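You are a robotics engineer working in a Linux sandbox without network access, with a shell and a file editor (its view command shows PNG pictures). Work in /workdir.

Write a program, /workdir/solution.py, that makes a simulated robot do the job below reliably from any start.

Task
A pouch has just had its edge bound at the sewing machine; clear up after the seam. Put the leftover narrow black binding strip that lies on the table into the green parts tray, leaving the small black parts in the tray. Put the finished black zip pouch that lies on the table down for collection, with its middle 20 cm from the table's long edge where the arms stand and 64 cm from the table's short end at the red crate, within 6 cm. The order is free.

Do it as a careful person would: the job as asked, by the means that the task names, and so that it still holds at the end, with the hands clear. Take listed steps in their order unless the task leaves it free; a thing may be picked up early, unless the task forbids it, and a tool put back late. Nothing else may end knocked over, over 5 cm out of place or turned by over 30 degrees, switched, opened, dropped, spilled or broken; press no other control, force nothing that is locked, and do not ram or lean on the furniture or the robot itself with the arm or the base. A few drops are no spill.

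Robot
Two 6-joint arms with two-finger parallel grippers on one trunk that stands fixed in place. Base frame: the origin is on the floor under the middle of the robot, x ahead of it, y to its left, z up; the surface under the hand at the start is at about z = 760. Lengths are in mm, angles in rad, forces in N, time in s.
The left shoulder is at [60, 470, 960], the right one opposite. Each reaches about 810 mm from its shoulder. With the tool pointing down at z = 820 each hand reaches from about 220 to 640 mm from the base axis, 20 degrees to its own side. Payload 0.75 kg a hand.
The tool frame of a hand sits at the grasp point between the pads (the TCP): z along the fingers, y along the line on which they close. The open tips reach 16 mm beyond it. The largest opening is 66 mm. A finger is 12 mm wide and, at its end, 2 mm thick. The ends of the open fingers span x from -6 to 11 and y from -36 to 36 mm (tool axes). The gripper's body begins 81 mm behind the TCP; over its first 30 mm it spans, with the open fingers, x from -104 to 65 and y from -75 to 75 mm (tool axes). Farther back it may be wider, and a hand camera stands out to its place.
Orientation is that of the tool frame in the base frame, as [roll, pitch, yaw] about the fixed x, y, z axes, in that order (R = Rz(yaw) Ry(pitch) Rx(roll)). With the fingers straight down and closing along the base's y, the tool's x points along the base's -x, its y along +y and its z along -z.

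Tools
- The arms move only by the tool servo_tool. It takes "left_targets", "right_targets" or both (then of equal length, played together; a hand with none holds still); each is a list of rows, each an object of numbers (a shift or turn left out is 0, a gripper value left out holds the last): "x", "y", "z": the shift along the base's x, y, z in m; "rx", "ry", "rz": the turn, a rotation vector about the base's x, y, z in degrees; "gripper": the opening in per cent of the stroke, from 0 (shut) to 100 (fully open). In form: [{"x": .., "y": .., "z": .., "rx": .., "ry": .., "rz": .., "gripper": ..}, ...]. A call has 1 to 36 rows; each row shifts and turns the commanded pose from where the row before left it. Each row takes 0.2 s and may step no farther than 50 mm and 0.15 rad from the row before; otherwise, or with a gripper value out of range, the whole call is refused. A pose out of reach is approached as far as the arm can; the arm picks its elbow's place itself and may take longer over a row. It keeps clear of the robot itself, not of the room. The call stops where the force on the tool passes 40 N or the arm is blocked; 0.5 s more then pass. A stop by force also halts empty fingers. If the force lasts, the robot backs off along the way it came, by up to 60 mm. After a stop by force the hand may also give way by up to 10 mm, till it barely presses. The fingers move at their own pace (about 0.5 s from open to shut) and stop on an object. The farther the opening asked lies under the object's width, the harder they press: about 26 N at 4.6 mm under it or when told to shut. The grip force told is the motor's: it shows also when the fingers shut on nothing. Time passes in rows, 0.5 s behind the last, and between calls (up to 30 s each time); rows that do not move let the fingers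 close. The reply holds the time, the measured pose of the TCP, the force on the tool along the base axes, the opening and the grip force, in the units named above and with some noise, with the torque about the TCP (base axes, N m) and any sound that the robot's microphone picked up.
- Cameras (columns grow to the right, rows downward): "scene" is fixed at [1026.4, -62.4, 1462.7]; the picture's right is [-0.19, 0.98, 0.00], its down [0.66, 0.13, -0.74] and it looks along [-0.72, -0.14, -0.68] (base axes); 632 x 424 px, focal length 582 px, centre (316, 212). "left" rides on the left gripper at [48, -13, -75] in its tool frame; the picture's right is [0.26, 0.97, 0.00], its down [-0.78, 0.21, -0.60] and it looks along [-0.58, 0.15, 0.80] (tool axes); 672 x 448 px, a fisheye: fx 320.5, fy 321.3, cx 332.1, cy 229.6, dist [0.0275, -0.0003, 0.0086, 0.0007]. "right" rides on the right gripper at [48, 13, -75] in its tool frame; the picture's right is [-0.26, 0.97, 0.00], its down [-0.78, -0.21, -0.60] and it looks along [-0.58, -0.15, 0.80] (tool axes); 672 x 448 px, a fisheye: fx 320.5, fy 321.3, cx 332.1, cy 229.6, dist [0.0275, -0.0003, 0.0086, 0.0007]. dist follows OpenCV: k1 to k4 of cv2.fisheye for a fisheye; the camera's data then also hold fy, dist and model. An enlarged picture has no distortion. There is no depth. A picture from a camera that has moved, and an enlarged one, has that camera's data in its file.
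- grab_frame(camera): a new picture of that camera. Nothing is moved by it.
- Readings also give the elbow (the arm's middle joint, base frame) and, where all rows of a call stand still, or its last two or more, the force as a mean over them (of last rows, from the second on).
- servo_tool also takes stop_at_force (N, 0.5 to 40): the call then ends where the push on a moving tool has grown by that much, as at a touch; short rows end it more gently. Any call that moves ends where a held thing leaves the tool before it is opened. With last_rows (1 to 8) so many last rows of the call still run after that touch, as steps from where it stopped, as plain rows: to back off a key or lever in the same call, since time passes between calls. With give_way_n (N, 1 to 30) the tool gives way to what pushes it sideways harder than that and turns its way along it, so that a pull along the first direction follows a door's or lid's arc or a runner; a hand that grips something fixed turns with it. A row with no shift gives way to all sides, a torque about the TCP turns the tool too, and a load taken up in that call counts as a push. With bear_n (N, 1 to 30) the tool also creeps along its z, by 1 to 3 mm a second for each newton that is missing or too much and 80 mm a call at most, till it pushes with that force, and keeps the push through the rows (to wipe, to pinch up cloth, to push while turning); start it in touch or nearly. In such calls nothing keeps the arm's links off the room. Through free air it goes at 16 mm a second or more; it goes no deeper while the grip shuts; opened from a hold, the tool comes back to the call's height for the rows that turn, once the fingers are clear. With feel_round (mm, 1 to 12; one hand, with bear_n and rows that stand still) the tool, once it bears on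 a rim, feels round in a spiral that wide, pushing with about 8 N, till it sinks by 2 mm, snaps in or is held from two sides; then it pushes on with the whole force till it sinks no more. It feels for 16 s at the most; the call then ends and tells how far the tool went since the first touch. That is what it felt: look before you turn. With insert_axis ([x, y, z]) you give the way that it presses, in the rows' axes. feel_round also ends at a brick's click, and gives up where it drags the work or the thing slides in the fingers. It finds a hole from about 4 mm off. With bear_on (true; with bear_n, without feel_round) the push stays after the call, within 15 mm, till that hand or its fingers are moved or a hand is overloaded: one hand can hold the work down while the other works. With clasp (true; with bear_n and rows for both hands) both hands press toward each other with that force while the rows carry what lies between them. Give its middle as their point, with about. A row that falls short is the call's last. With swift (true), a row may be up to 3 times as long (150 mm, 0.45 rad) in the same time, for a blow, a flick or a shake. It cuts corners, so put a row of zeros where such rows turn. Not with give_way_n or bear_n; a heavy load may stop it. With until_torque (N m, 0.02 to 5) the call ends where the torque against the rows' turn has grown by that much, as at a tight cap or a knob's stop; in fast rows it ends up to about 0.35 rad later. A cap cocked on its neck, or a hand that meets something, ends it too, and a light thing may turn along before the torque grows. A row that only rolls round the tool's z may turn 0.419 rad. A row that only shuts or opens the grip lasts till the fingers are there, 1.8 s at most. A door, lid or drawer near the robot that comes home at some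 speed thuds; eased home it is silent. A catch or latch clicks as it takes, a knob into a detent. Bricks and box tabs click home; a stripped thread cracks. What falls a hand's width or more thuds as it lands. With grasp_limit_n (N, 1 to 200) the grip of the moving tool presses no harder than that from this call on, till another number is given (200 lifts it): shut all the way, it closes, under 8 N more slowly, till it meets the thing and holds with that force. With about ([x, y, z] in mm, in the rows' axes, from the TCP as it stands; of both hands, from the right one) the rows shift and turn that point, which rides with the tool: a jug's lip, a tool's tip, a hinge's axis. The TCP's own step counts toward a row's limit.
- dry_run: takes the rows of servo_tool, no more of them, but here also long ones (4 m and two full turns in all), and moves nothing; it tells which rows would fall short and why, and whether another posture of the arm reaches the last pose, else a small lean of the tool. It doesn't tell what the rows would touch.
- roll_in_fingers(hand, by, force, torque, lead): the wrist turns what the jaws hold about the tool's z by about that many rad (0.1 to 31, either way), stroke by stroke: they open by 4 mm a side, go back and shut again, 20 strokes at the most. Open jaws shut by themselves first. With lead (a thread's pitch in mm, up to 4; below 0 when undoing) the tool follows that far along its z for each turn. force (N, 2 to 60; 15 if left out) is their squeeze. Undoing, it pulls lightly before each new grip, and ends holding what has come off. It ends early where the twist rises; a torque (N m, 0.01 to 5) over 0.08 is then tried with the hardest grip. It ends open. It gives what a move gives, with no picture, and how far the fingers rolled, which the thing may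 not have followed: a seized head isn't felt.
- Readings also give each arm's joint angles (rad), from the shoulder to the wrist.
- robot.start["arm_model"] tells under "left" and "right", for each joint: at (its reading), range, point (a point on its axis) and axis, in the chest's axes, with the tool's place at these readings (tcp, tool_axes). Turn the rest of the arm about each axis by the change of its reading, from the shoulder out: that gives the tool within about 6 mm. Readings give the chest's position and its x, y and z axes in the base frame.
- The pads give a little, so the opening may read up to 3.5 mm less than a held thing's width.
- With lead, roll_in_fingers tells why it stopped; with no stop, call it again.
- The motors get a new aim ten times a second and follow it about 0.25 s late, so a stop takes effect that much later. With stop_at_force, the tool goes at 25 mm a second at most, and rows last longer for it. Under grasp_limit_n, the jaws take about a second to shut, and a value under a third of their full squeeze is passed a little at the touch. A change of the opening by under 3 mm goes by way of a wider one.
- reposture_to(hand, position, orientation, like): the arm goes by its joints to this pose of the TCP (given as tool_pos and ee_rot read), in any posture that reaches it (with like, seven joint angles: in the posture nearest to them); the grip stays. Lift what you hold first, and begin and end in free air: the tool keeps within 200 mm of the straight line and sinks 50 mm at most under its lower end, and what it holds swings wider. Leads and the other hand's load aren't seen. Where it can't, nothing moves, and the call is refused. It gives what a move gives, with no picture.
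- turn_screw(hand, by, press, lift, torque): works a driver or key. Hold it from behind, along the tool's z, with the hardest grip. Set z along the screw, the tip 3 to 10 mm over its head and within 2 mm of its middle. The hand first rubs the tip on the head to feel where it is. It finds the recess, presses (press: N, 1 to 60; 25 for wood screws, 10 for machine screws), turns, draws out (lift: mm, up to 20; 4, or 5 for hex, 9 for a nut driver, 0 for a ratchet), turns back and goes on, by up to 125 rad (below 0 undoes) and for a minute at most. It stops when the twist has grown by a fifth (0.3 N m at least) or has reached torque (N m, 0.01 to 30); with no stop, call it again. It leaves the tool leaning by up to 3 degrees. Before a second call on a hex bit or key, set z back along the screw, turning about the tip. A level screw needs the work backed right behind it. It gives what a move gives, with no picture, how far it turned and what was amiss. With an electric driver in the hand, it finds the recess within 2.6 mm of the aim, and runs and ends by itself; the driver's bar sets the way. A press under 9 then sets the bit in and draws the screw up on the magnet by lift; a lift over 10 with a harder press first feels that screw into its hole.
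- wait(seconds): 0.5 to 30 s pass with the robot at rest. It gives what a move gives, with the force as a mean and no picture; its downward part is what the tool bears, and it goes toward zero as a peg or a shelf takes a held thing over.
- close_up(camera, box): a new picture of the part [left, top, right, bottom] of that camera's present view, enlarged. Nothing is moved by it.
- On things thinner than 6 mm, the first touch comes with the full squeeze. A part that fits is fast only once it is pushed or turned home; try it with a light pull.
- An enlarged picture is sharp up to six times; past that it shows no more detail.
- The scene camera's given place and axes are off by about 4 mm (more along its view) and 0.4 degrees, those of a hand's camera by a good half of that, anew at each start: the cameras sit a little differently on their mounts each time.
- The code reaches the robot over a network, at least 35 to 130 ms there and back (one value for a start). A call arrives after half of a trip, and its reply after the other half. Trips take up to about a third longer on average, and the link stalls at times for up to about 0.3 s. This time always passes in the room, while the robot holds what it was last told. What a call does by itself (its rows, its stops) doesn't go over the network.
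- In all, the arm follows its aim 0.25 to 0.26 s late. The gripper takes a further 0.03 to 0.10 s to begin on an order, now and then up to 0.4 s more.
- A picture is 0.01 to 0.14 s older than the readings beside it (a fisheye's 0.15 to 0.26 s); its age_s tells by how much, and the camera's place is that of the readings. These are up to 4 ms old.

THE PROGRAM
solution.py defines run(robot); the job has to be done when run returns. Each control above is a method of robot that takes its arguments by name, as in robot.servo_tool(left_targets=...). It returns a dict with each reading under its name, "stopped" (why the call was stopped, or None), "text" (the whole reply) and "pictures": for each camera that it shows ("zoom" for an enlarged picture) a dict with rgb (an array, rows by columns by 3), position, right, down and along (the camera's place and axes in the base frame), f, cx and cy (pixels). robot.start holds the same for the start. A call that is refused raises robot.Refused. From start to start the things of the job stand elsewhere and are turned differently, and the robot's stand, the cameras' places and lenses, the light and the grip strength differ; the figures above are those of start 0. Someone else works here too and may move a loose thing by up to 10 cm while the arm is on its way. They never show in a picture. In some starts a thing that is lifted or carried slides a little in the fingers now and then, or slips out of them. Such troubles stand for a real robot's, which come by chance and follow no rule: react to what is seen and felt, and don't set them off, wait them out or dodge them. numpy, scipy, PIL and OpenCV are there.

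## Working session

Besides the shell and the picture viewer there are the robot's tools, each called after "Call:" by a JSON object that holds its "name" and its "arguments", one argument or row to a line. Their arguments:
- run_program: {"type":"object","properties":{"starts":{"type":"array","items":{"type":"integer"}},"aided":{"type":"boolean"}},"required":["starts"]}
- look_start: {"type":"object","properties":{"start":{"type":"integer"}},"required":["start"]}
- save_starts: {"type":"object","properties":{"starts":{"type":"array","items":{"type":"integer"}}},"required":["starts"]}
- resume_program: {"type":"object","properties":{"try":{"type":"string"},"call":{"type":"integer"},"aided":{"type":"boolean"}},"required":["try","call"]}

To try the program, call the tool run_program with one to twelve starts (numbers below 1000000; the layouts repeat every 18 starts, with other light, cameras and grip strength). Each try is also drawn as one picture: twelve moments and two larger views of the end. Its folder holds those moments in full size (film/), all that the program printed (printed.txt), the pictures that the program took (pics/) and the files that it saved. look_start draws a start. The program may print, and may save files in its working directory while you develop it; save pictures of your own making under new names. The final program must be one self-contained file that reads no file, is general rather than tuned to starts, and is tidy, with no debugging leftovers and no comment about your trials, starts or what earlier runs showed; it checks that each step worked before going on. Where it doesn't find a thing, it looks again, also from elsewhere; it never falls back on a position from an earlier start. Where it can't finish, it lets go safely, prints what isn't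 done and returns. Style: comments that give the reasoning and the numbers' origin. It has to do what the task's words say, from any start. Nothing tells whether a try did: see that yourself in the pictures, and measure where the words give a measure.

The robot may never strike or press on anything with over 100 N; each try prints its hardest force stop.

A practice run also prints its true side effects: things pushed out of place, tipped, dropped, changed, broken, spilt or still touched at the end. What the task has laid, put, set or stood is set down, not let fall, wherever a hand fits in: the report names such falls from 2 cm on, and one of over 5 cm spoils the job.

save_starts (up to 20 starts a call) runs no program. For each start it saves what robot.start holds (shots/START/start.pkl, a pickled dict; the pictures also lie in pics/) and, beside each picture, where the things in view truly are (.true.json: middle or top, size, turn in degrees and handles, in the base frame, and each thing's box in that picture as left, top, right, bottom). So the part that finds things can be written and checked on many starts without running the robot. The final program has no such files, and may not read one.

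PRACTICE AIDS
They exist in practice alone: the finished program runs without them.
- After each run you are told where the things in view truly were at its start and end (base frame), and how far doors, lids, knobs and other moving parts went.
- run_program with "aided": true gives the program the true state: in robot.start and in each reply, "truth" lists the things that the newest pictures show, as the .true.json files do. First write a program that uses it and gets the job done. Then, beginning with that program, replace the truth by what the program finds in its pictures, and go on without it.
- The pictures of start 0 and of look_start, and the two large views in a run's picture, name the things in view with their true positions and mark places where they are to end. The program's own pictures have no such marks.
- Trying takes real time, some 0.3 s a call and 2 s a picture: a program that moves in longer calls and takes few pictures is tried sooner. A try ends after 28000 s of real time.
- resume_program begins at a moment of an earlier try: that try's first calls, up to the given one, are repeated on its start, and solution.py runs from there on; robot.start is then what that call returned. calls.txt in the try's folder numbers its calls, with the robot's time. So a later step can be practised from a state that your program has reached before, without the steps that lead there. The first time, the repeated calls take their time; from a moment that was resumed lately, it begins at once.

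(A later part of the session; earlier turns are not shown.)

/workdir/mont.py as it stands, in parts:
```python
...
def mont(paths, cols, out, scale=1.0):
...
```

```bash
cd /workdir && cat exp3.py dbg.py showlog.py mont.py reach.py; nproc
```

```text
def survey(robot):
    rd=dict(robot.start); arms={h:Arm(robot,h,rd) for h in('right','left')}
    P=robot.start['pictures']
    sets=[{'scene':View(P['scene']),**{h:arms[h].view(P[h]) for h in arms}}]
    for poses in [{'right':([330,-480,990],attitude(-20,-10)),'left':([380,100,990],attitude(-60,10))},
                  {'left':([280,250,1030],attitude(0,-10)),'right':([330,-200,1030],attitude(30,0))}]:
        for h,(p,R) in poses.items(): arms[h].move(np.array(p,float),R,step=40,within=30)
        sets.append({'scene':View(robot.grab_frame(camera='scene')['pictures']['scene']),**{h:arms[h].look() for h in arms}})
    for h in arms: arms[h].learn_fingers([s[h] for s in sets])
    boxes=[guess_table([v for s in sets for v in s.values()])]; O=[]
    for s in sets:
        O+=[(0,Outline(v,True),h) for h,v in s.items()]
        t=guess_tray(list(s.values()))
        if t: O+=[(len(boxes),Outline(v,False),h) for h,v in s.items()]; boxes.append(t)
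    note('guess',boxes[0].centre,boxes[0].heading)
    boxes,err=fit_outlines(boxes,O,{'scene':SCENE_SPREAD,'right':ARM_SPREAD,'left':ARM_SPREAD},(8,5,3,1.5,1))
    for h in arms: arms[h].error=err[h]
    note('table',boxes[0].centre,boxes[0].heading,'tray',boxes[-1].centre,boxes[-1].heading,err['right'])
    return arms,boxes[0],boxes[-1],list(sets[-1].values())

def run(robot):
    arms,table,tray,views=survey(robot); a=arms['right']
    strip,whole=find_strip(black_patches(views,table,tray)); note('strip',strip.centre,strip.heading,strip.size,whole)
    for n,(lean,mode) in enumerate([(15,'A'),(15,'B'),(0,'B'),(25,'B'),(0,'C'),(15,'C')]):
        hd=wrap(strip.heading,180)
        a.move(at(strip.centre-90*direction(hd),930),attitude(hd),within=20)
        strip,whole=find_strip(black_patches([a.look()],table,tray)); t=truth('binding')
        note('look',strip.centre,strip.heading,strip.size,whole,'true',t['centre'],t['top_z'])
        hd=wrap(strip.heading,180); R=attitude(hd,lean)
        a.move(at(strip.centre,805),R,within=4); a.open_to(36)
        a.move(at(strip.centre,772),R,step=10,within=2.5)
        st=a.glide([0,0,-30],step=5,stop_at_force=6); p0=a.pose()[0]
        if mode=='A': a.servo([{'x':0.}]*2+[{'gripper':0.}]+[{'x':0.}]*2,bear_n=5)
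        if mode=='B': a.servo([{'z':-.004},{'z':-.004},{'x':0.},{'gripper':0.},{'x':0.}])
        if mode=='C': a.servo([{'gripper':0.},{'x':0.}])
        p1=a.pose()[0]; o=a.read('opening')
        a.move(at(strip.centre,850),R,step=15); v=a.look(); t=truth('binding'); c=np.array(t['corners']); p,R2=a.pose()
        e=(c[:,:2]-p[:2])@Box(0,heading_of(-R2[:2,0]),0).axes.T; k=np.argsort(e[:,0]); e=np.c_[e,c[:,2]-p[2]]
        n_,f_=e[k[:2]].mean(0),e[k[2:]].mean(0)
        note('PINCH',lean,mode,'touch',p0-at(strip.centre,760),'slid',p1-p0,'open',o,a.read('opening'),'near',n_,'far',f_,'twist',heading_of(f_-n_))
        to=strip.centre+(np.array([-25,-15]) if n<3 else 0)
        a.move(at(to,850),attitude(0,lean),step=15); a.move(at(to,768),step=10,within=3); a.open_to(36); a.move(at(to,830),step=15,within=20); a.open_to(66)
        strip=Box(to,0,STRIP_SIZE)


import pickle as _pk
_LOG=[]
class _Spy:
    def __init__(s,r): s._r=r; s.start=r.start; s.Refused=r.Refused; _LOG.append(('start',{},r.start))
    def __getattr__(s,n):
        f=getattr(s._r,n)
        def g(**k):
            r=f(**k); _LOG.append((n,k,r)); return r
        return g
_NOTES=[]
def note(*a):
    _NOTES.append(f'[{len(_LOG)-1}] '+' '.join(str(np.round(x,1)) if isinstance(x,(np.ndarray,float)) else str(x) for x in a))
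def truth(name):
    for n,k,r in _LOG[::-1]:
        for t in r.get('truth') or []:
            if name in t['name']: return t
_run=run
def run(robot):
    try: _run(_Spy(robot))
    finally:
        _pk.dump(_LOG,open('log.pkl','wb')); open('notes.txt','w').write('\n'.join(_NOTES)+'\n')
import pickle,sys,numpy as np
d,a,b=sys.argv[1],int(sys.argv[2]),int(sys.argv[3]); h=sys.argv[4] if len(sys.argv)>4 else 'right'
L=pickle.load(open(d+'/log.pkl','rb'))
for i in range(a,min(b+1,len(L))):
    n,k,r=L[i]
    if h+'_tool_pos' not in r: print(i,n,k); continue
    rows=k.get(h+'_targets',[]); s=np.round([1000*sum(x.get(c,0) for x in rows) for c in 'xyz'],1)
    print(i,len(rows),s,{a:b for a,b in k.items() if 'targets' not in a},r['time_s'],r[h+'_tool_pos'],np.round(np.degrees(r[h+'_ee_rot']),1),'F',r[h+'_contact_force'],'T',r[h+'_ft_torque'],r[h+'_opening'],(r['stopped'] or '')[:18])
import cv2, numpy as np, sys
def mont(paths, cols, out, scale=1.0):
    ims=[cv2.imread(p) if isinstance(p,str) else p for p in paths]
    h=max(i.shape[0] for i in ims); w=max(i.shape[1] for i in ims)
    rows=(len(ims)+cols-1)//cols
    M=np.zeros((rows*h,cols*w,3),np.uint8)
    for k,i in enumerate(ims):
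        M[k//cols*h:k//cols*h+i.shape[0],k%cols*w:k%cols*w+i.shape[1]]=i
    if scale!=1: M=cv2.resize(M,None,fx=scale,fy=scale,interpolation=cv2.INTER_AREA)
    cv2.imwrite(out,M)
import numpy as np, itertools
from fitcam import truth_of
from scipy.spatial.transform import Rotation as Rot
SH={'left':np.array([60,470,960.]),'right':np.array([60,-470,960.])}
def R(yaw,lean,roll=0): return (Rot.from_euler('ZXY',[yaw,roll,-lean],degrees=True).as_matrix()@np.diag([-1.,1,-1]))
def ext(h,tip,Rm): return np.linalg.norm(tip-216*Rm[:,2]-SH[h])
for i in range(18):
    T=truth_of(i); s=np.array(T['binding strip at the needle']['centre']); t=np.array(T['green parts tray']['centre']); ty=T['green parts tray']['yaw']
    o=f'{i:2d} tray {t[:2]} {ty:5.0f} '
    for h in SH:
      for maxlean,maxroll in[(25,0),(35,12)]:
        best=(1e9,)
        for L in range(-10,maxlean+1,5):
            e1=ext(h,s,R(-3,L))
            for flip,off,roll in itertools.product((0,180),(-12,0,12),{-maxroll,0,maxroll}):
                yaw=(ty+flip+off+180)%360-180
                if abs(yaw)>125: continue
                e2=ext(h,t+[0,0,20],R(yaw,L,roll))
                best=min(best,(round(max(e1,e2)),L,int(yaw),round(e1),round(e2)))
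        o+=f' {h[0]} {str(best):26s}'
    print(o)
2
```

View /workdir/start0/pics/000_scene.png

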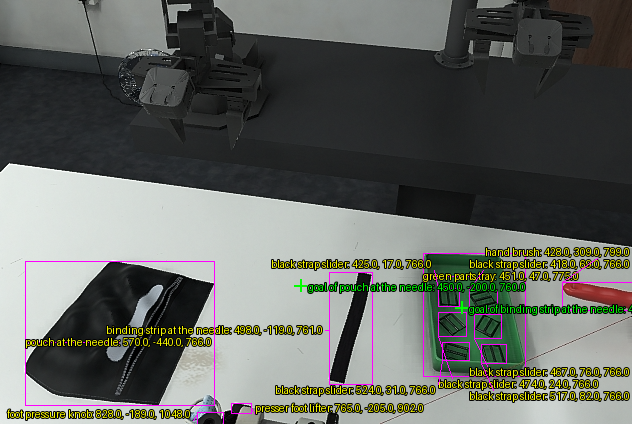

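```bash
cd /workdir && ls runs runs/006* | head -80; cat runs/006_start10/notes.txt; cat runs/006_start13/notes.txt; python reach.py; cat shots/0/pics/*scene*.true.json | head -c 5000
```

```text
runs:
002_start17
003_start0
004_start0
005_start10
005_start11
005_start5
005_start7
006_start0
006_start10
006_start13

runs/006_start0:
calls.txt
film
film.png
log.pkl
notes.txt
pics
printed.txt
solution.py

runs/006_start10:
calls.txt
film
film.png
log.pkl
notes.txt
pics
printed.txt
solution.py

runs/006_start13:
calls.txt
film
film.png
log.pkl
notes.txt
pics
printed.txt
solution.py
[10] guess [640. -70.] 0
[10] table [ 646.  -130.2] 0.1 tray [429.   65.7] 73.9 [ 1.3 -0.2  0.3 -3.7 -0.7 -1.5  0.5 -1.   1.4]
[10] strip [ 499.1 -122.5] -5.1 [188.6  22. ] True
[12] look [ 497.2 -122.2] -5.3 [198.1  22. ] True true [498.0, -119.0, 761.0] 762.0
[25] PINCH 15 A touch [-1.   0.8  6.3] slid [ 2.8  1.8 -3.3] open 0.0 0.0 near [-103.8  -10.1  -88.6] far [ 96.8   3.7 -89.6] twist 3.9
[35] look [ 471.3 -460.8] 93.1 [173.3  22. ] False true [494.0, -123.0, 761.0] 762.0
[44] PINCH 15 B touch [1.7 0.7 2.7] slid [2.1 0.1 0.6] open 4.2 4.2 near [-348.3   40.1  -88.4] far [-326.3   39.1  -88.4] twist -2.7
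[54] look [ 484.9 -121.3] 1.0 [66.4 22. ] False true [494.0, -123.0, 761.0] 762.0
[64] PINCH 0 B touch [ 0.1 -0.1 -0.5] slid [ 1.4  2.1 -0. ] open 1.7 1.7 near [-80.7  10.2 -21.3] far [ 81.8  13.1 -48.8] twist 1.0
[74] look [ 468.2 -132.7] -1.0 [194.2  22. ] True true [468.0, -126.0, 763.0] 770.0
[85] PINCH 25 B touch [-0.   1.2  3.4] slid [1.6 0.5 0. ] open 1.9 1.9 near [-93.   -1.6 -23.1] far [ 75.2  43.9 -32.1] twist 15.1
[94] look [ 465.4 -131.2] 12.0 [194.7  22. ] True true [467.0, -125.0, 763.0] 770.0
[104] PINCH 0 C touch [ 0.6 -1.6 -0.4] slid [ 0.3 -0.3  0. ] open 2.0 2.0 near [-90.4  -0.2 -17.2] far [ 78.8  30.4 -35.7] twist 10.2
[114] look [ 465.5 -129.7] 7.2 [194.2  22. ] True true [467.0, -122.0, 763.0] 771.0
[125] PINCH 15 C touch [-0.3  0.5  1.8] slid [ 0.5 -1.3  0.3] open 2.1 2.1 near [-88.5   5.5 -23.6] far [ 83.8  21.  -39.1] twist 5.1
[10] guess [ 693.3 -146.5] -3
[10] table [ 696.4 -126.2] 0.2 tray [377.7  75.2] 178.8 [ 0.7 -0.2  0.  -2.6 -0.2 -2.4  1.   0.8  0.7]
[10] strip [ 543.6 -117.1] -5.9 [193.4  22. ] True
[12] look [ 548.2 -117.9] -5.0 [196.2  22. ] True true [548.0, -119.0, 761.0] 762.0
[23] PINCH 15 A touch [-0.1 -0.1  4.2] slid [2.5 1.8 1. ] open 0.0 0.0 near [-104.6   -9.1  -89.3] far [ 96.4   0.2 -90.3] twist 2.6
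[33] look [ 536.6 -118.9] -4.5 [200.3  22. ] True true [545.0, -119.0, 761.0] 762.0
[43] PINCH 15 B touch [0.7 0.6 4.1] slid [1.4 0.8 0.1] open 1.7 1.7 near [-84.2  -7.6 -19.9] far [ 74.9  23.6 -58.9] twist 11.1
[54] look [ 516.9 -128.9] 12.7 [193.9  22. ] True true [517.0, -129.0, 763.0] 770.0
[64] PINCH 0 B touch [-0.2  0.   2.2] slid [ 1.8  1.4 -0.2] open 1.4 1.2 near [-93.   -8.2 -23.7] far [ 75.7  28.9 -36.7] twist 12.4
[74] look [ 520.7 -478.6] 94.7 [140.8  22. ] False true [490.0, -139.0, 763.0] 771.0
[83] PINCH 25 B touch [-0.5 -1.1  5.9] slid [2.2 0.7 0.1] open 0.0 0.0 near [-355.5   94.2  -90.1] far [-331.5 -101.   -90.1] twist -83.0
[92] look [ 547.6 -113.2] 15.2 [78.8 22. ] False true [490.0, -139.0, 763.0] 771.0
 0 tray [451.  47.]     8  l (679, 25, -4, 679, 514)    l (662, 35, -4, 662, 464)    r (575, 25, 20, 497, 575)    r (526, 35, 20, 476, 526)   
 1 tray [397.  68.]  -158  l (637, 25, 10, 637, 486)    l (619, 35, 10, 619, 440)    r (553, 25, 34, 534, 553)    r (515, 35, 22, 515, 515)   
 2 tray [515. 164.]   166  l (596, 25, -26, 596, 459)   l (576, 35, -26, 576, 421)   r (734, 25, -2, 573, 734)    r (686, 35, -2, 555, 686)   
 3 tray [393.  13.]   -20  l (706, 25, -32, 706, 483)   l (687, 35, -32, 687, 437)   r (553, 25, -8, 533, 553)    r (511, 35, -8, 511, 507)   
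 4 tray [497. 141.]   -97  l (596, 25, -109, 596, 527)  l (576, 35, -109, 576, 486)  r (665, 25, 71, 573, 665)    r (622, 35, 71, 555, 622)   
 5 tray [475.  11.]   -16  l (706, 25, -28, 706, 535)   l (687, 35, -28, 687, 490)   r (586, 25, -4, 533, 586)    r (537, 35, -4, 511, 537)   
 6 tray [474. 137.]  -119  l (596, 25, -119, 596, 524)  l (576, 35, -119, 576, 488)  r (645, 25, 49, 573, 645)    r (606, 35, 73, 555, 606)   
 7 tray [502.  83.]  -128  l (665, 25, -116, 665, 571)  l (646, 35, -116, 646, 531)  r (617, 25, 52, 568, 617)    r (579, 35, 40, 547, 579)   
 8 tray [408.  27.]  -147  l (706, 25, 21, 706, 544)    l (687, 35, 21, 687, 503)    r (533, 25, 33, 533, 524)    r (511, 35, 21, 511, 485)   
 9 tray [412. 116.]    11  l (679, 25, -1, 679, 439)    l (662, 35, -1, 662, 389)    r (613, 25, 23, 497, 613)    r (563, 35, 23, 476, 563)   
10 tray [432.  68.]  -106  l (679, 25, -118, 679, 526)  l (662, 35, -118, 662, 484)  r (564, 25, 62, 497, 564)    r (525, 35, 74, 476, 525)   
11 tray [429. 117.]    -4  l (596, 25, -16, 596, 433)   l (576, 35, -16, 576, 385)   r (639, 25, 8, 573, 639)     r (590, 35, 8, 555, 590)    
12 tray [507.  40.]    10  l (679, 25, -2, 679, 556)    l (662, 35, -2, 662, 507)    r (599, 25, 22, 497, 599)    r (552, 35, 22, 476, 552)   
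13 tray [381.  73.]    -2  l (706, 25, -14, 706, 442)   l (687, 35, -14, 687, 392)   r (576, 25, 10, 533, 576)    r (527, 35, 10, 511, 527)   
14 tray [428.  86.]   -12  l (637, 25, -24, 637, 450)   l (619, 35, -24, 619, 404)   r (622, 25, 0, 534, 622)     r (574, 35, 0, 515, 574)    
15 tray [464. 157.]   154  l (637, 25, -38, 637, 421)   l (619, 35, -38, 619, 387)   r (722, 25, -14, 534, 722)   r (679, 35, -14, 515, 679)  
16 tray [519. 132.]   -83  l (596, 25, -95, 596, 529)   l (576, 35, -95, 576, 482)   r (682, 25, 85, 573, 682)    r (634, 35, 85, 555, 634)   
17 tray [457. 194.]   -17  l (596, 25, -29, 596, 394)   l (576, 35, -29, 576, 357)   r (739, 25, -5, 573, 739)    r (693, 35, -5, 555, 693)   
{"time_s": 0.0, "things": [{"name": "binding strip at the needle", "centre": [498.0, -119.0, 761.0], "corners": [[397.0, -125.0, 761.0], [598.0, -136.0, 760.0], [599.0, -114.0, 760.0], [398.0, -103.0, 761.0]], "top_z": 762.0, "box": [329, 272, 372, 384]}, {"name": "green parts tray", "centre": [451.0, 47.0, 775.0], "size": [200.0, 120.0, 30.0], "yaw": 8.0, "tilt": 0, "foot_top_z": [760.0, 790.0], "box": [423, 253, 525, 376]}, {"name": "pouch at the needle", "centre": [570.0, -440.0, 766.0], "corners": [[451.0, -527.0, 761.0], [669.0, -549.0, 761.0], [679.0, -348.0, 761.0], [465.0, -344.0, 761.0]], "top_z": 793.0, "box": [25, 261, 214, 405]}, {"name": "table back strip", "top": [382.0, -130.0, 760.0], "size": [1360.0, 256.0], "yaw": 90.0}, {"name": "black strap slider", "centre": [418.0, 69.0, 766.0], "size": [34.0, 28.0, 4.0], "yaw": 119.0, "tilt": 0, "foot_top_z": [764.0, 768.0], "box": [469, 289, 497, 308]}, {"name": "black strap slider", "centre": [425.0, 17.0, 766.0], "size": [34.0, 28.0, 4.0], "yaw": 8.0, "tilt": 0, "foot_top_z": [764.0, 768.0], "box": [438, 288, 459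, 306]}, {"name": "black strap slider", "centre": [467.0, 76.0, 766.0], "size": [34.0, 28.0, 4.0], "yaw": 156.0, "tilt": 0, "foot_top_z": [764.0, 768.0], "box": [474, 314, 501, 338]}, {"name": "black strap slider", "centre": [474.0, 24.0, 766.0], "size": [34.0, 28.0, 4.0], "yaw": 45.0, "tilt": 0, "foot_top_z": [764.0, 768.0], "box": [438, 312, 466, 336]}, {"name": "black strap slider", "centre": [517.0, 82.0, 766.0], "size": [34.0, 28.0, 4.0], "yaw": -167.0, "tilt": 0, "foot_top_z": [764.0, 768.0], "box": [481, 344, 506, 363]}, {"name": "black strap slider", "centre": [524.0, 31.0, 766.0], "size": [34.0, 28.0, 4.0], "yaw": 82.0, "tilt": 0, "foot_top_z": [764.0, 768.0], "box": [442, 342, 469, 360]}, {"name": "presser foot lifter", "centre": [765.0, -205.0, 902.0], "handles": [[743.0, -205.0, 904.0]], "moves": "turns", "axis": [0.0, 1.0, 0.0], "pivot": [799.0, -205.0, 900.0], "now": 84.5, "shut_open": [0.0, 85.0], "box": [231, 403, 251, 413]}, {"name": "hand brush", "centre": [428.0, 309.0, 799.0], "size": [284.0, 36.0, 78.0], "yaw": 90.0, "tilt": 0, "foot_top_z": [760.0, 838.0], "handles": [[428.0, 224.0, 823.0]], "box": [562, 282, 632, 310]}, {"name": "foot pressure knob", "centre": [828.0, -189.0, 1048.0], "handles": [[828.0, -189.0, 1048.0]], "moves": "turns", "axis": [0.0, 0.0, -1.0], "pivot": [828.0, -189.0, 1048.0], "now": 0.0, "shut_open": [-180.0, 180.0], "box": [197, 412, 223, 424]}]}
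```

```bash
cd /workdir && python -c "
import pickle,numpy as np
s=pickle.load(open('shots/0/start.pkl','rb'))
for h in ('left','right'):
    m=s['arm_model'][h]; print(h,m['range']); print(m['axis'],m['point'])
"; python showlog.py runs/006_start13 36 44; echo; python showlog.py runs/006_start10 18 25; python showlog.py runs/006_start10 58 64
```

```text
left [[-3.05433, 3.05433], [-1.81514, 1.22173], [0.0, 0.0], [0.03491, 3.10669], [-3.05433, 3.05433], [-1.8326, 2.19911], [-3.05433, 3.05433]]
[[0.0, 0.0, -1.0], [0.8825, 0.4703, 0.0], [0.0, 0.0, 0.0], [0.8825, 0.4703, 0.0], [-0.4628, 0.8684, -0.1777], [0.8825, 0.4703, 0.0], [0.0075, -0.0141, 0.9999]] [[60.0, 470.0, -48.1], [60.0, 470.0, 0.0], [60.0, 470.0, 0.0], [149.0, 303.0, 240.3], [241.6, 129.3, 275.8], [287.9, 42.5, 293.6], [287.1, 44.0, 188.9]]
right [[-3.05433, 3.05433], [-1.81514, 1.22173], [0.0, 0.0], [0.03491, 3.10669], [-3.05433, 3.05433], [-1.8326, 2.19911], [-3.05433, 3.05433]]
[[0.0, 0.0, 1.0], [-0.342, 0.9397, 0.0], [0.0, 0.0, 0.0], [-0.342, 0.9397, 0.0], [0.9352, 0.3403, -0.0982], [-0.3418, 0.9398, 0.0018], [-0.0096, -0.0016, -1.0]] [[60.0, -470.0, -48.0], [60.0, -470.0, 0.0], [60.0, -470.0, 0.0], [153.2, -436.1, 289.3], [340.3, -368.0, 269.7], [433.8, -334.0, 259.9], [432.8, -334.2, 155.1]]
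36 2 [0. 0. 0.] {} 54.1 [535.0, -121.1, 819.4] [177.6  13.7 170.8] F [-1.4, -1.4, 3.2] T [-0.11, 0.3, -0.03] 35.8 
37 4 [ -3.4   0.7 -34.5] {} 55.5 [534.5, -120.0, 790.6] [177.7  13.2 170.8] F [3.3, 1.6, 5.6] T [-0.33, 0.26, -0.01] 35.8 
38 1 [-2.8 -0.7 -5.6] {} 56.2 [532.9, -120.4, 785.3] [177.9  13.  170.8] F [0.9, 0.0, 4.0] T [-0.17, 0.04, 0.06] 35.8 
39 6 [  0.   0. -30.] {'stop_at_force': 6} 57.7 [532.3, -120.2, 777.1] [177.9  13.  170.8] F [-6.7, -5.8, 1.2] T [0.31, -0.24, 0.11] 36.0 stopped in row 5 (
40 5 [ 0.  0. -8.] {} 59.6 [533.6, -119.5, 777.2] [177.6  13.3 170.8] F [-13.3, -12.1, 4.4] T [0.0, 0.15, -0.07] 1.7 
41 6 [-1.9 -1.3 85.8] {} 61.5 [529.5, -123.1, 838.4] [179.4  11.7 171. ] F [-2.9, -2.0, -7.1] T [0.24, -0.38, 0.05] 1.7 
42 2 [ 1.9  3.2 24.5] {} 62.5 [532.0, -119.9, 860.3] [178.2  12.5 171.3] F [-0.5, -2.0, -7.9] T [0.28, -0.26, 0.01] 1.7 
43 grab_frame {'camera': 'right'}
44 2 [-25.5 -15.2   2.6] {} 63.7 [510.0, -133.9, 869.9] [177.3  13.3 175.2] F [18.0, 14.1, -1.9] T [-0.28, 0.2, -0.07] 1.7 

18 1 [-0.1  1.3  2.7] {} 37.2 [492.7, -125.7, 784.1] [178.5  12.  169.7] F [-1.0, -1.6, 2.3] T [0.0, -0.15, 0.08] 36.1 
19 1 [0.1 1.2 2.8] {} 38.0 [491.5, -125.3, 782.4] [178.4  11.9 169.8] F [10.3, 8.9, -0.5] T [-0.35, 0.21, -0.03] 36.1 
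20 1 [1.4 0.9 4.6] {} 38.8 [489.8, -126.4, 780.3] [178.5  11.6 169.7] F [-7.8, -7.8, -3.2] T [0.25, -0.32, 0.1] 36.1 
21 6 [  0.   0. -30.] {'stop_at_force': 6} 40.2 [492.0, -123.8, 781.3] [177.7  12.1 169.7] F [-5.4, -4.8, 0.6] T [0.25, -0.3, 0.07] 36.1 stopped in row 4 (
22 5 [0. 0. 0.] {'bear_n': 5} 42.0 [494.7, -122.3, 777.9] [177.3  12.6 169.6] F [-14.9, -11.8, 6.9] T [-0.3, 0.28, -0.07] 0.0 
23 6 [-1.6 -2.4 87.1] {} 43.8 [490.2, -127.2, 836.9] [179.9  10.7 169.8] F [-2.2, -1.2, -9.2] T [0.21, -0.31, 0.1] 0.0 
24 2 [ 1.9  3.9 28. ] {} 44.8 [493.3, -121.6, 864.6] [177.8  11.8 170.2] F [-1.9, -1.6, -9.1] T [0.19, -0.33, 0.06] 0.0 
25 grab_frame {'camera': 'right'}
58 4 [  0.8  -2.7 -32.4] {} 93.7 [486.6, -119.4, 796.4] [177.6  -2.5 177.4] F [5.0, 4.5, 4.3] T [-0.34, 0.27, 0.02] 36.2 
59 1 [-1.9 -1.5 -6.3] {} 94.5 [484.8, -121.2, 789.2] [177.7  -2.6 177.3] F [4.8, 4.2, 5.2] T [-0.34, 0.28, 0.09] 36.2 
60 6 [  0.   0. -30.] {'stop_at_force': 6} 96.0 [484.9, -121.1, 777.5] [177.7  -2.5 177.2] F [-3.3, -3.3, -0.2] T [0.34, -0.23, -0.03] 35.6 stopped in row 5 (
61 5 [ 0.  0. -8.] {} 97.8 [486.3, -119.2, 777.5] [177.3  -2.  177.3] F [-6.0, -4.6, 5.3] T [-0.23, 0.11, 0.03] 1.7 
62 7 [-1.3 -1.9 90.5] {} 99.8 [481.9, -122.5, 841.4] [179.3  -4.6 177. ] F [-2.8, -1.0, -8.4] T [0.3, -0.27, -0.01] 1.7 
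63 2 [ 2.4  2.1 26.8] {} 100.8 [485.8, -120.6, 870.1] [177.4  -2.7 177.6] F [12.6, 10.0, -5.3] T [0.22, -0.31, -0.04] 1.7 
64 grab_frame {'camera': 'right'}
```

```bash
cd /workdir && ls runs/006_start13/pics | head -20; python -c "
from mont import mont
import glob
p=sorted(glob.glob('runs/006_start13/pics/*.png'))
print(p[:9])
mont(p[:9],3,'v/a.png',0.7)"
```

```text
000_left.json
000_left.png
000_right.json
000_right.png
000_scene.json
000_scene.png
004_scene.json
004_scene.png
005_right.json
005_right.png
006_left.json
006_left.png
010_scene.json
010_scene.png
011_right.json
011_right.png
012_left.json
012_left.png
015_right.json
015_right.png
['runs/006_start13/pics/000_left.png', 'runs/006_start13/pics/000_right.png', 'runs/006_start13/pics/000_scene.png', 'runs/006_start13/pics/004_scene.png', 'runs/006_start13/pics/005_right.png', 'runs/006_start13/pics/006_left.png', 'runs/006_start13/pics/010_scene.png', 'runs/006_start13/pics/011_right.png', 'runs/006_start13/pics/012_left.png']
```

View /workdir/v/a.png

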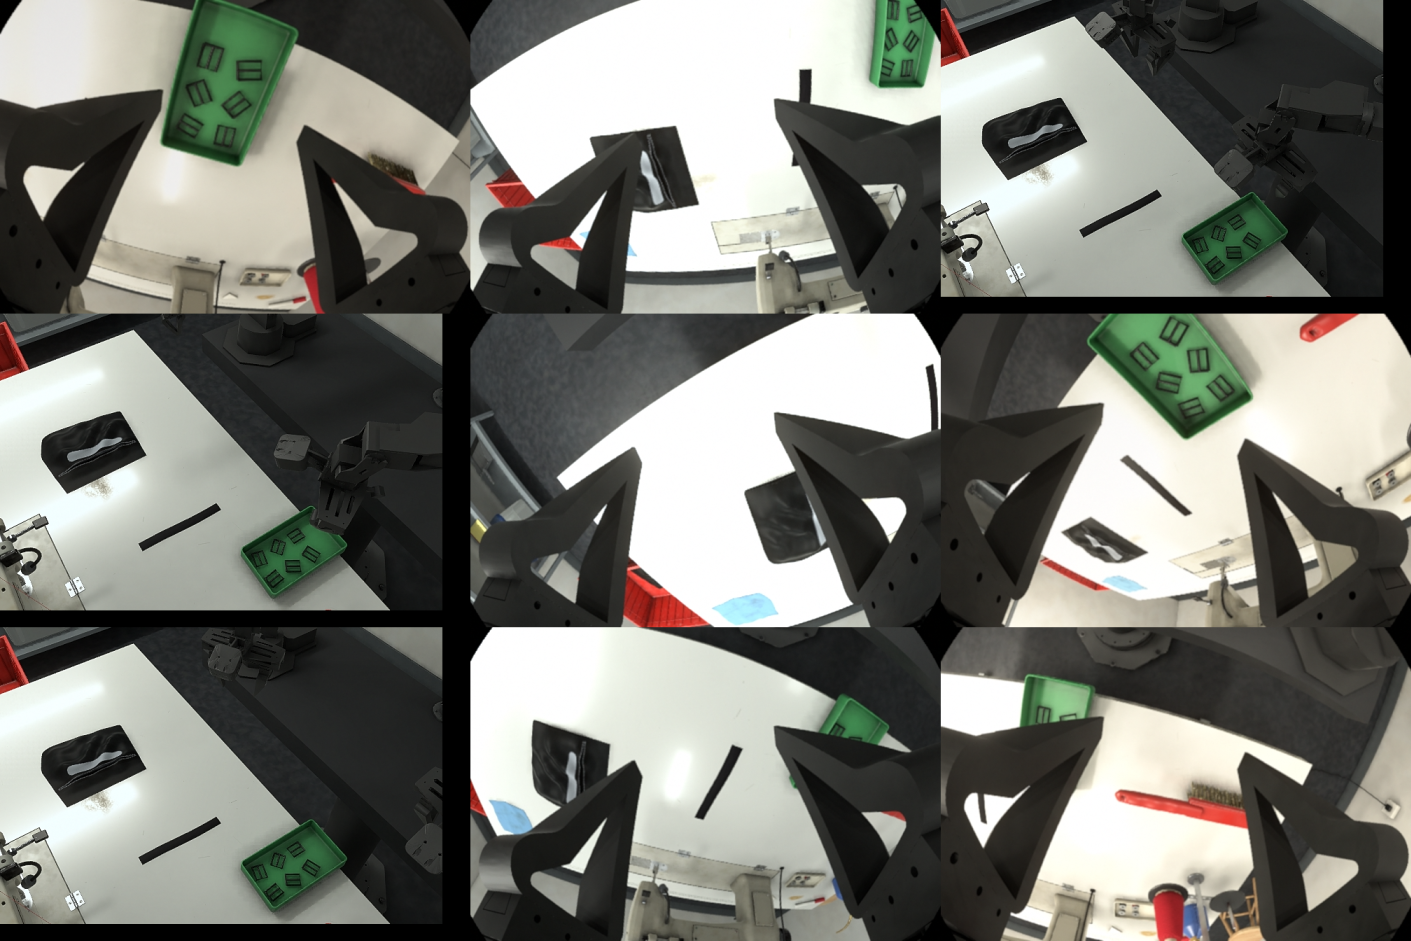

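```bash
cd /workdir && python -c "
import pickle,numpy as np
L=pickle.load(open('runs/006_start13/log.pkl','rb'))
for i in range(38,48):
    n,k,r=L[i]; t=[x for x in r.get('truth') or [] if 'binding' in x['name']]
    print(i,n,len(r.get('truth') or []),t[0]['centre'] if t else None)
print(L[39][2]['text'][:900])
"; cat t_cal.py | head -40; cat runs/006_start13/printed.txt | head
```

```text
38 servo_tool 15 [545.0, -119.0, 761.0]
39 servo_tool 15 [545.0, -119.0, 761.0]
40 servo_tool 15 [544.0, -112.0, 763.0]
41 servo_tool 15 [536.0, -118.0, 811.0]
42 servo_tool 15 [539.0, -114.0, 833.0]
43 grab_frame 16 [539.0, -113.0, 833.0]
44 servo_tool 16 [517.0, -128.0, 842.0]
45 servo_tool 16 [516.0, -123.0, 782.0]
46 servo_tool 16 [515.0, -126.0, 763.0]
47 servo_tool 16 [515.0, -127.0, 763.0]
time_s: 57.7
left_tool_pos: [283.4, 249.8, 1056.8]
left_ee_rot: [3.121, -0.145, 3.134]
left_contact_force: [-0.4, -0.4, 0.1]
left_ft_torque: [0.01, 0.07, -0.03]
left_opening: 65.8
left_grasp_force: 0.0
left_joint angles: [0.728, -0.073, 0.0, 1.674, 0.079, 1.663, 0.721]
left_elbow: [88.6, 443.8, 1261.9]
right_tool_pos: [532.3, -120.2, 777.1]
right_ee_rot: [3.105, 0.227, 2.981]
right_contact_force: [-6.7, -5.8, 1.2]
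right_ft_torque: [0.31, -0.24, 0.11]
right_opening: 36.0
right_grasp_force: 0.0
right_joint angles: [0.686, 0.932, 0.0, 1.047, -0.171, 0.99, 0.923]
right_elbow: [274.6, -294.2, 1090.3]
right joints allow a turn about the tool's z of: [2.094, -3.84]
chest position: [-0.2, 0.1, 960.0]
chest axes: [[1.0, 0.0, 0.0001], [0.0, 1.0, 0.0], [-0.0001, 0.0, 1.0]]
stopped in row 5 (right hand): the force on the tool changed by as much as was asked; the commanded pose now lies on the row's 
import pickle,sys,time
exec(open('part1.py').read()+open('part2.py').read())
from fitcam import truth_of
from mont import mont
PAL=np.array([[80,0,80],[128,128,128],[255,255,255],[0,0,0],[0,200,0],[0,0,255]],np.uint8)
class R: pass
ims=[]
for i in (5,10,11,7):
    L=pickle.load(open(f'runs/005_start{i}/log.pkl','rb')); T=truth_of(i); rb=R(); rb.start=L[0][1]
    rd={}; arms={h:Arm(rb,h,rd) for h in('right','left')}; P={'right':[],'left':[]}
    for tag,r in L:
        rd.update(r)
        if tag in('pic','start'):
            for h in P:
                if h in r['pictures']: P[h].append((dict(rd),r['pictures'][h]))
    t0=time.time(); V={}
    for h,ks in(('right',[0,2,8]),('left',[0,6,1])):
        V[h]=[]
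        for k in ks: rd.update(P[h][k][0]); V[h].append(arms[h].view(P[h][k][1]))
        arms[h].learn_fingers(V[h])
    V['scene']=[View(rb.start['pictures']['scene'])]
    allv=[v for h in V for v in V[h]]
    table=guess_table(allv); tray=guess_tray(allv)
    O=[(0,Outline(v,True),h) for h in V for v in V[h]]+[(1,Outline(v,False),h) for h in V for v in V[h]]
    (tb,tr),err=fit_outlines([table,tray],O,{'scene':SCENE_SPREAD,'right':ARM_SPREAD,'left':ARM_SPREAD},(8,5,3,1.5,1))
    top=T['table back strip']['top']
    print(i,round(time.time()-t0,1),'guess',table.centre,table.heading,'fit',tb.centre.round(1),round(tb.heading,1),'true',top[0]+268,top[1],'tray',tr.centre.round(1),round(tr.heading,1),T['green parts tray']['centre'],T['green parts tray']['yaw'])
    for h in err: print('  ',h,err[h].round(1))
    print('  ',[''.join(f'{x} ' for x in o.support()) for _,o,_ in O], np.concatenate([o.misfit([tb,tr][k]) for k,o,_ in O]).std().round(2))
    D=pickle.load(open('fit2.pkl','rb'))
    for h,ks in(('right',[4,6,9]),('left',[4,5])):
        for k in ks:
            rd.update(P[h][k][0]); print('     ',h,k,(arms[h].error_effect()@err[h]-D[(i,h)][k][3]).round(1))
    if i==5: mont([PAL[v.classes] for v in allv[:6]],3,'v/a.png',.6)
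Traceback (most recent call last):
  File "solution.py", line 553, in run
    try: _run(_Spy(robot))
         ~~~~^^^^^^^^^^^^^
  File "solution.py", line 520, in run
    a.move(at(strip.centre,772),R,step=10,within=2.5)
```

```bash
cd /workdir && python -c "
import pickle,numpy as np
L=pickle.load(open('runs/006_start13/log.pkl','rb'))
print(L[39][2]['text'][850:1500]); print(L[39][2]['stopped']); print([k for k in L[39][2]])
"; tail -5 runs/006_start13/printed.txt; python showlog.py runs/006_start13 92 110
```

```text
s asked; the commanded pose now lies on the row's line, as far along as the tool got
stopped in row 5 (right hand): the force on the tool changed by as much as was asked; the commanded pose now lies on the row's line, as far along as the tool got
['stopped', 'text', 'time_s', 'left_tool_pos', 'left_ee_rot', 'left_contact_force', 'left_ft_torque', 'left_opening', 'left_grasp_force', 'left_joint angles', 'left_elbow', 'right_tool_pos', 'right_ee_rot', 'right_contact_force', 'right_ft_torque', 'right_opening', 'right_grasp_force', 'right_joint angles', 'right_elbow', "right joints allow a turn about the tool's z of", 'chest position', 'chest axes', 'stopped in row 5 (right hand)', 'truth', 'pictures']
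    a.move(at(strip.centre,772),R,step=10,within=2.5)
    ~~~~~~^^^^^^^^^^^^^^^^^^^^^^^^^^^^^^^^^^^^^^^^^^^
  File "solution.py", line 484, in move
    raise Trouble(f"the {self.side} hand does not get to {np.round(tips)}")
<run_path>.Trouble: the right hand does not get to [ 548. -113.  772.]
92 grab_frame {'camera': 'right'}
93 14 [ 112.7  368.6 -126.9] {} 130.0 [547.3, -115.2, 827.9] [ 178.     0.4 -169. ] F [-19.0, -13.8, 1.0] T [0.01, -0.2, 0.06] 66.1 
94 1 [-0.1  2.  -8.1] {} 130.8 [546.5, -112.9, 823.4] [ 177.8   -0.3 -168.7] F [-15.7, -11.6, 1.4] T [0.12, -0.34, -0.07] 66.1 
95 2 [0. 0. 0.] {} 131.9 [546.8, -112.4, 822.9] [ 177.8   -0.2 -168.5] F [-3.5, -2.4, 2.5] T [0.08, 0.05, 0.0] 36.2 
96 4 [  0.4  -0.8 -36. ] {} 133.5 [542.4, -115.4, 782.4] [ 178.2   -1.8 -167.5] F [4.5, 3.1, 1.7] T [-0.28, 0.23, -0.02] 36.2 
97 1 [4.7 2.2 4.5] {} 134.2 [542.6, -115.4, 782.0] [ 178.2   -1.8 -167.5] F [10.7, 9.1, 1.7] T [-0.34, 0.3, -0.01] 36.2 
98 1 [4.5 2.2 4.9] {} 135.0 [544.1, -115.6, 780.1] [ 177.8   -1.6 -168.1] F [15.9, 11.4, -0.1] T [-0.27, 0.21, 0.07] 36.2 
99 1 [3.1 2.4 6.9] {} 135.7 [543.9, -116.2, 778.4] [ 177.9   -1.7 -168.1] F [18.0, 13.5, -1.5] T [-0.33, 0.31, 0.08] 36.2 
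100 1 [3.2 3.  8.5] {} 136.5 [550.1, -111.7, 805.1] [ 1.770e+02  1.000e-01 -1.682e+02] F [-3.6, -2.5, 5.2] T [-0.23, 0.09, -0.02] 36.2 
```

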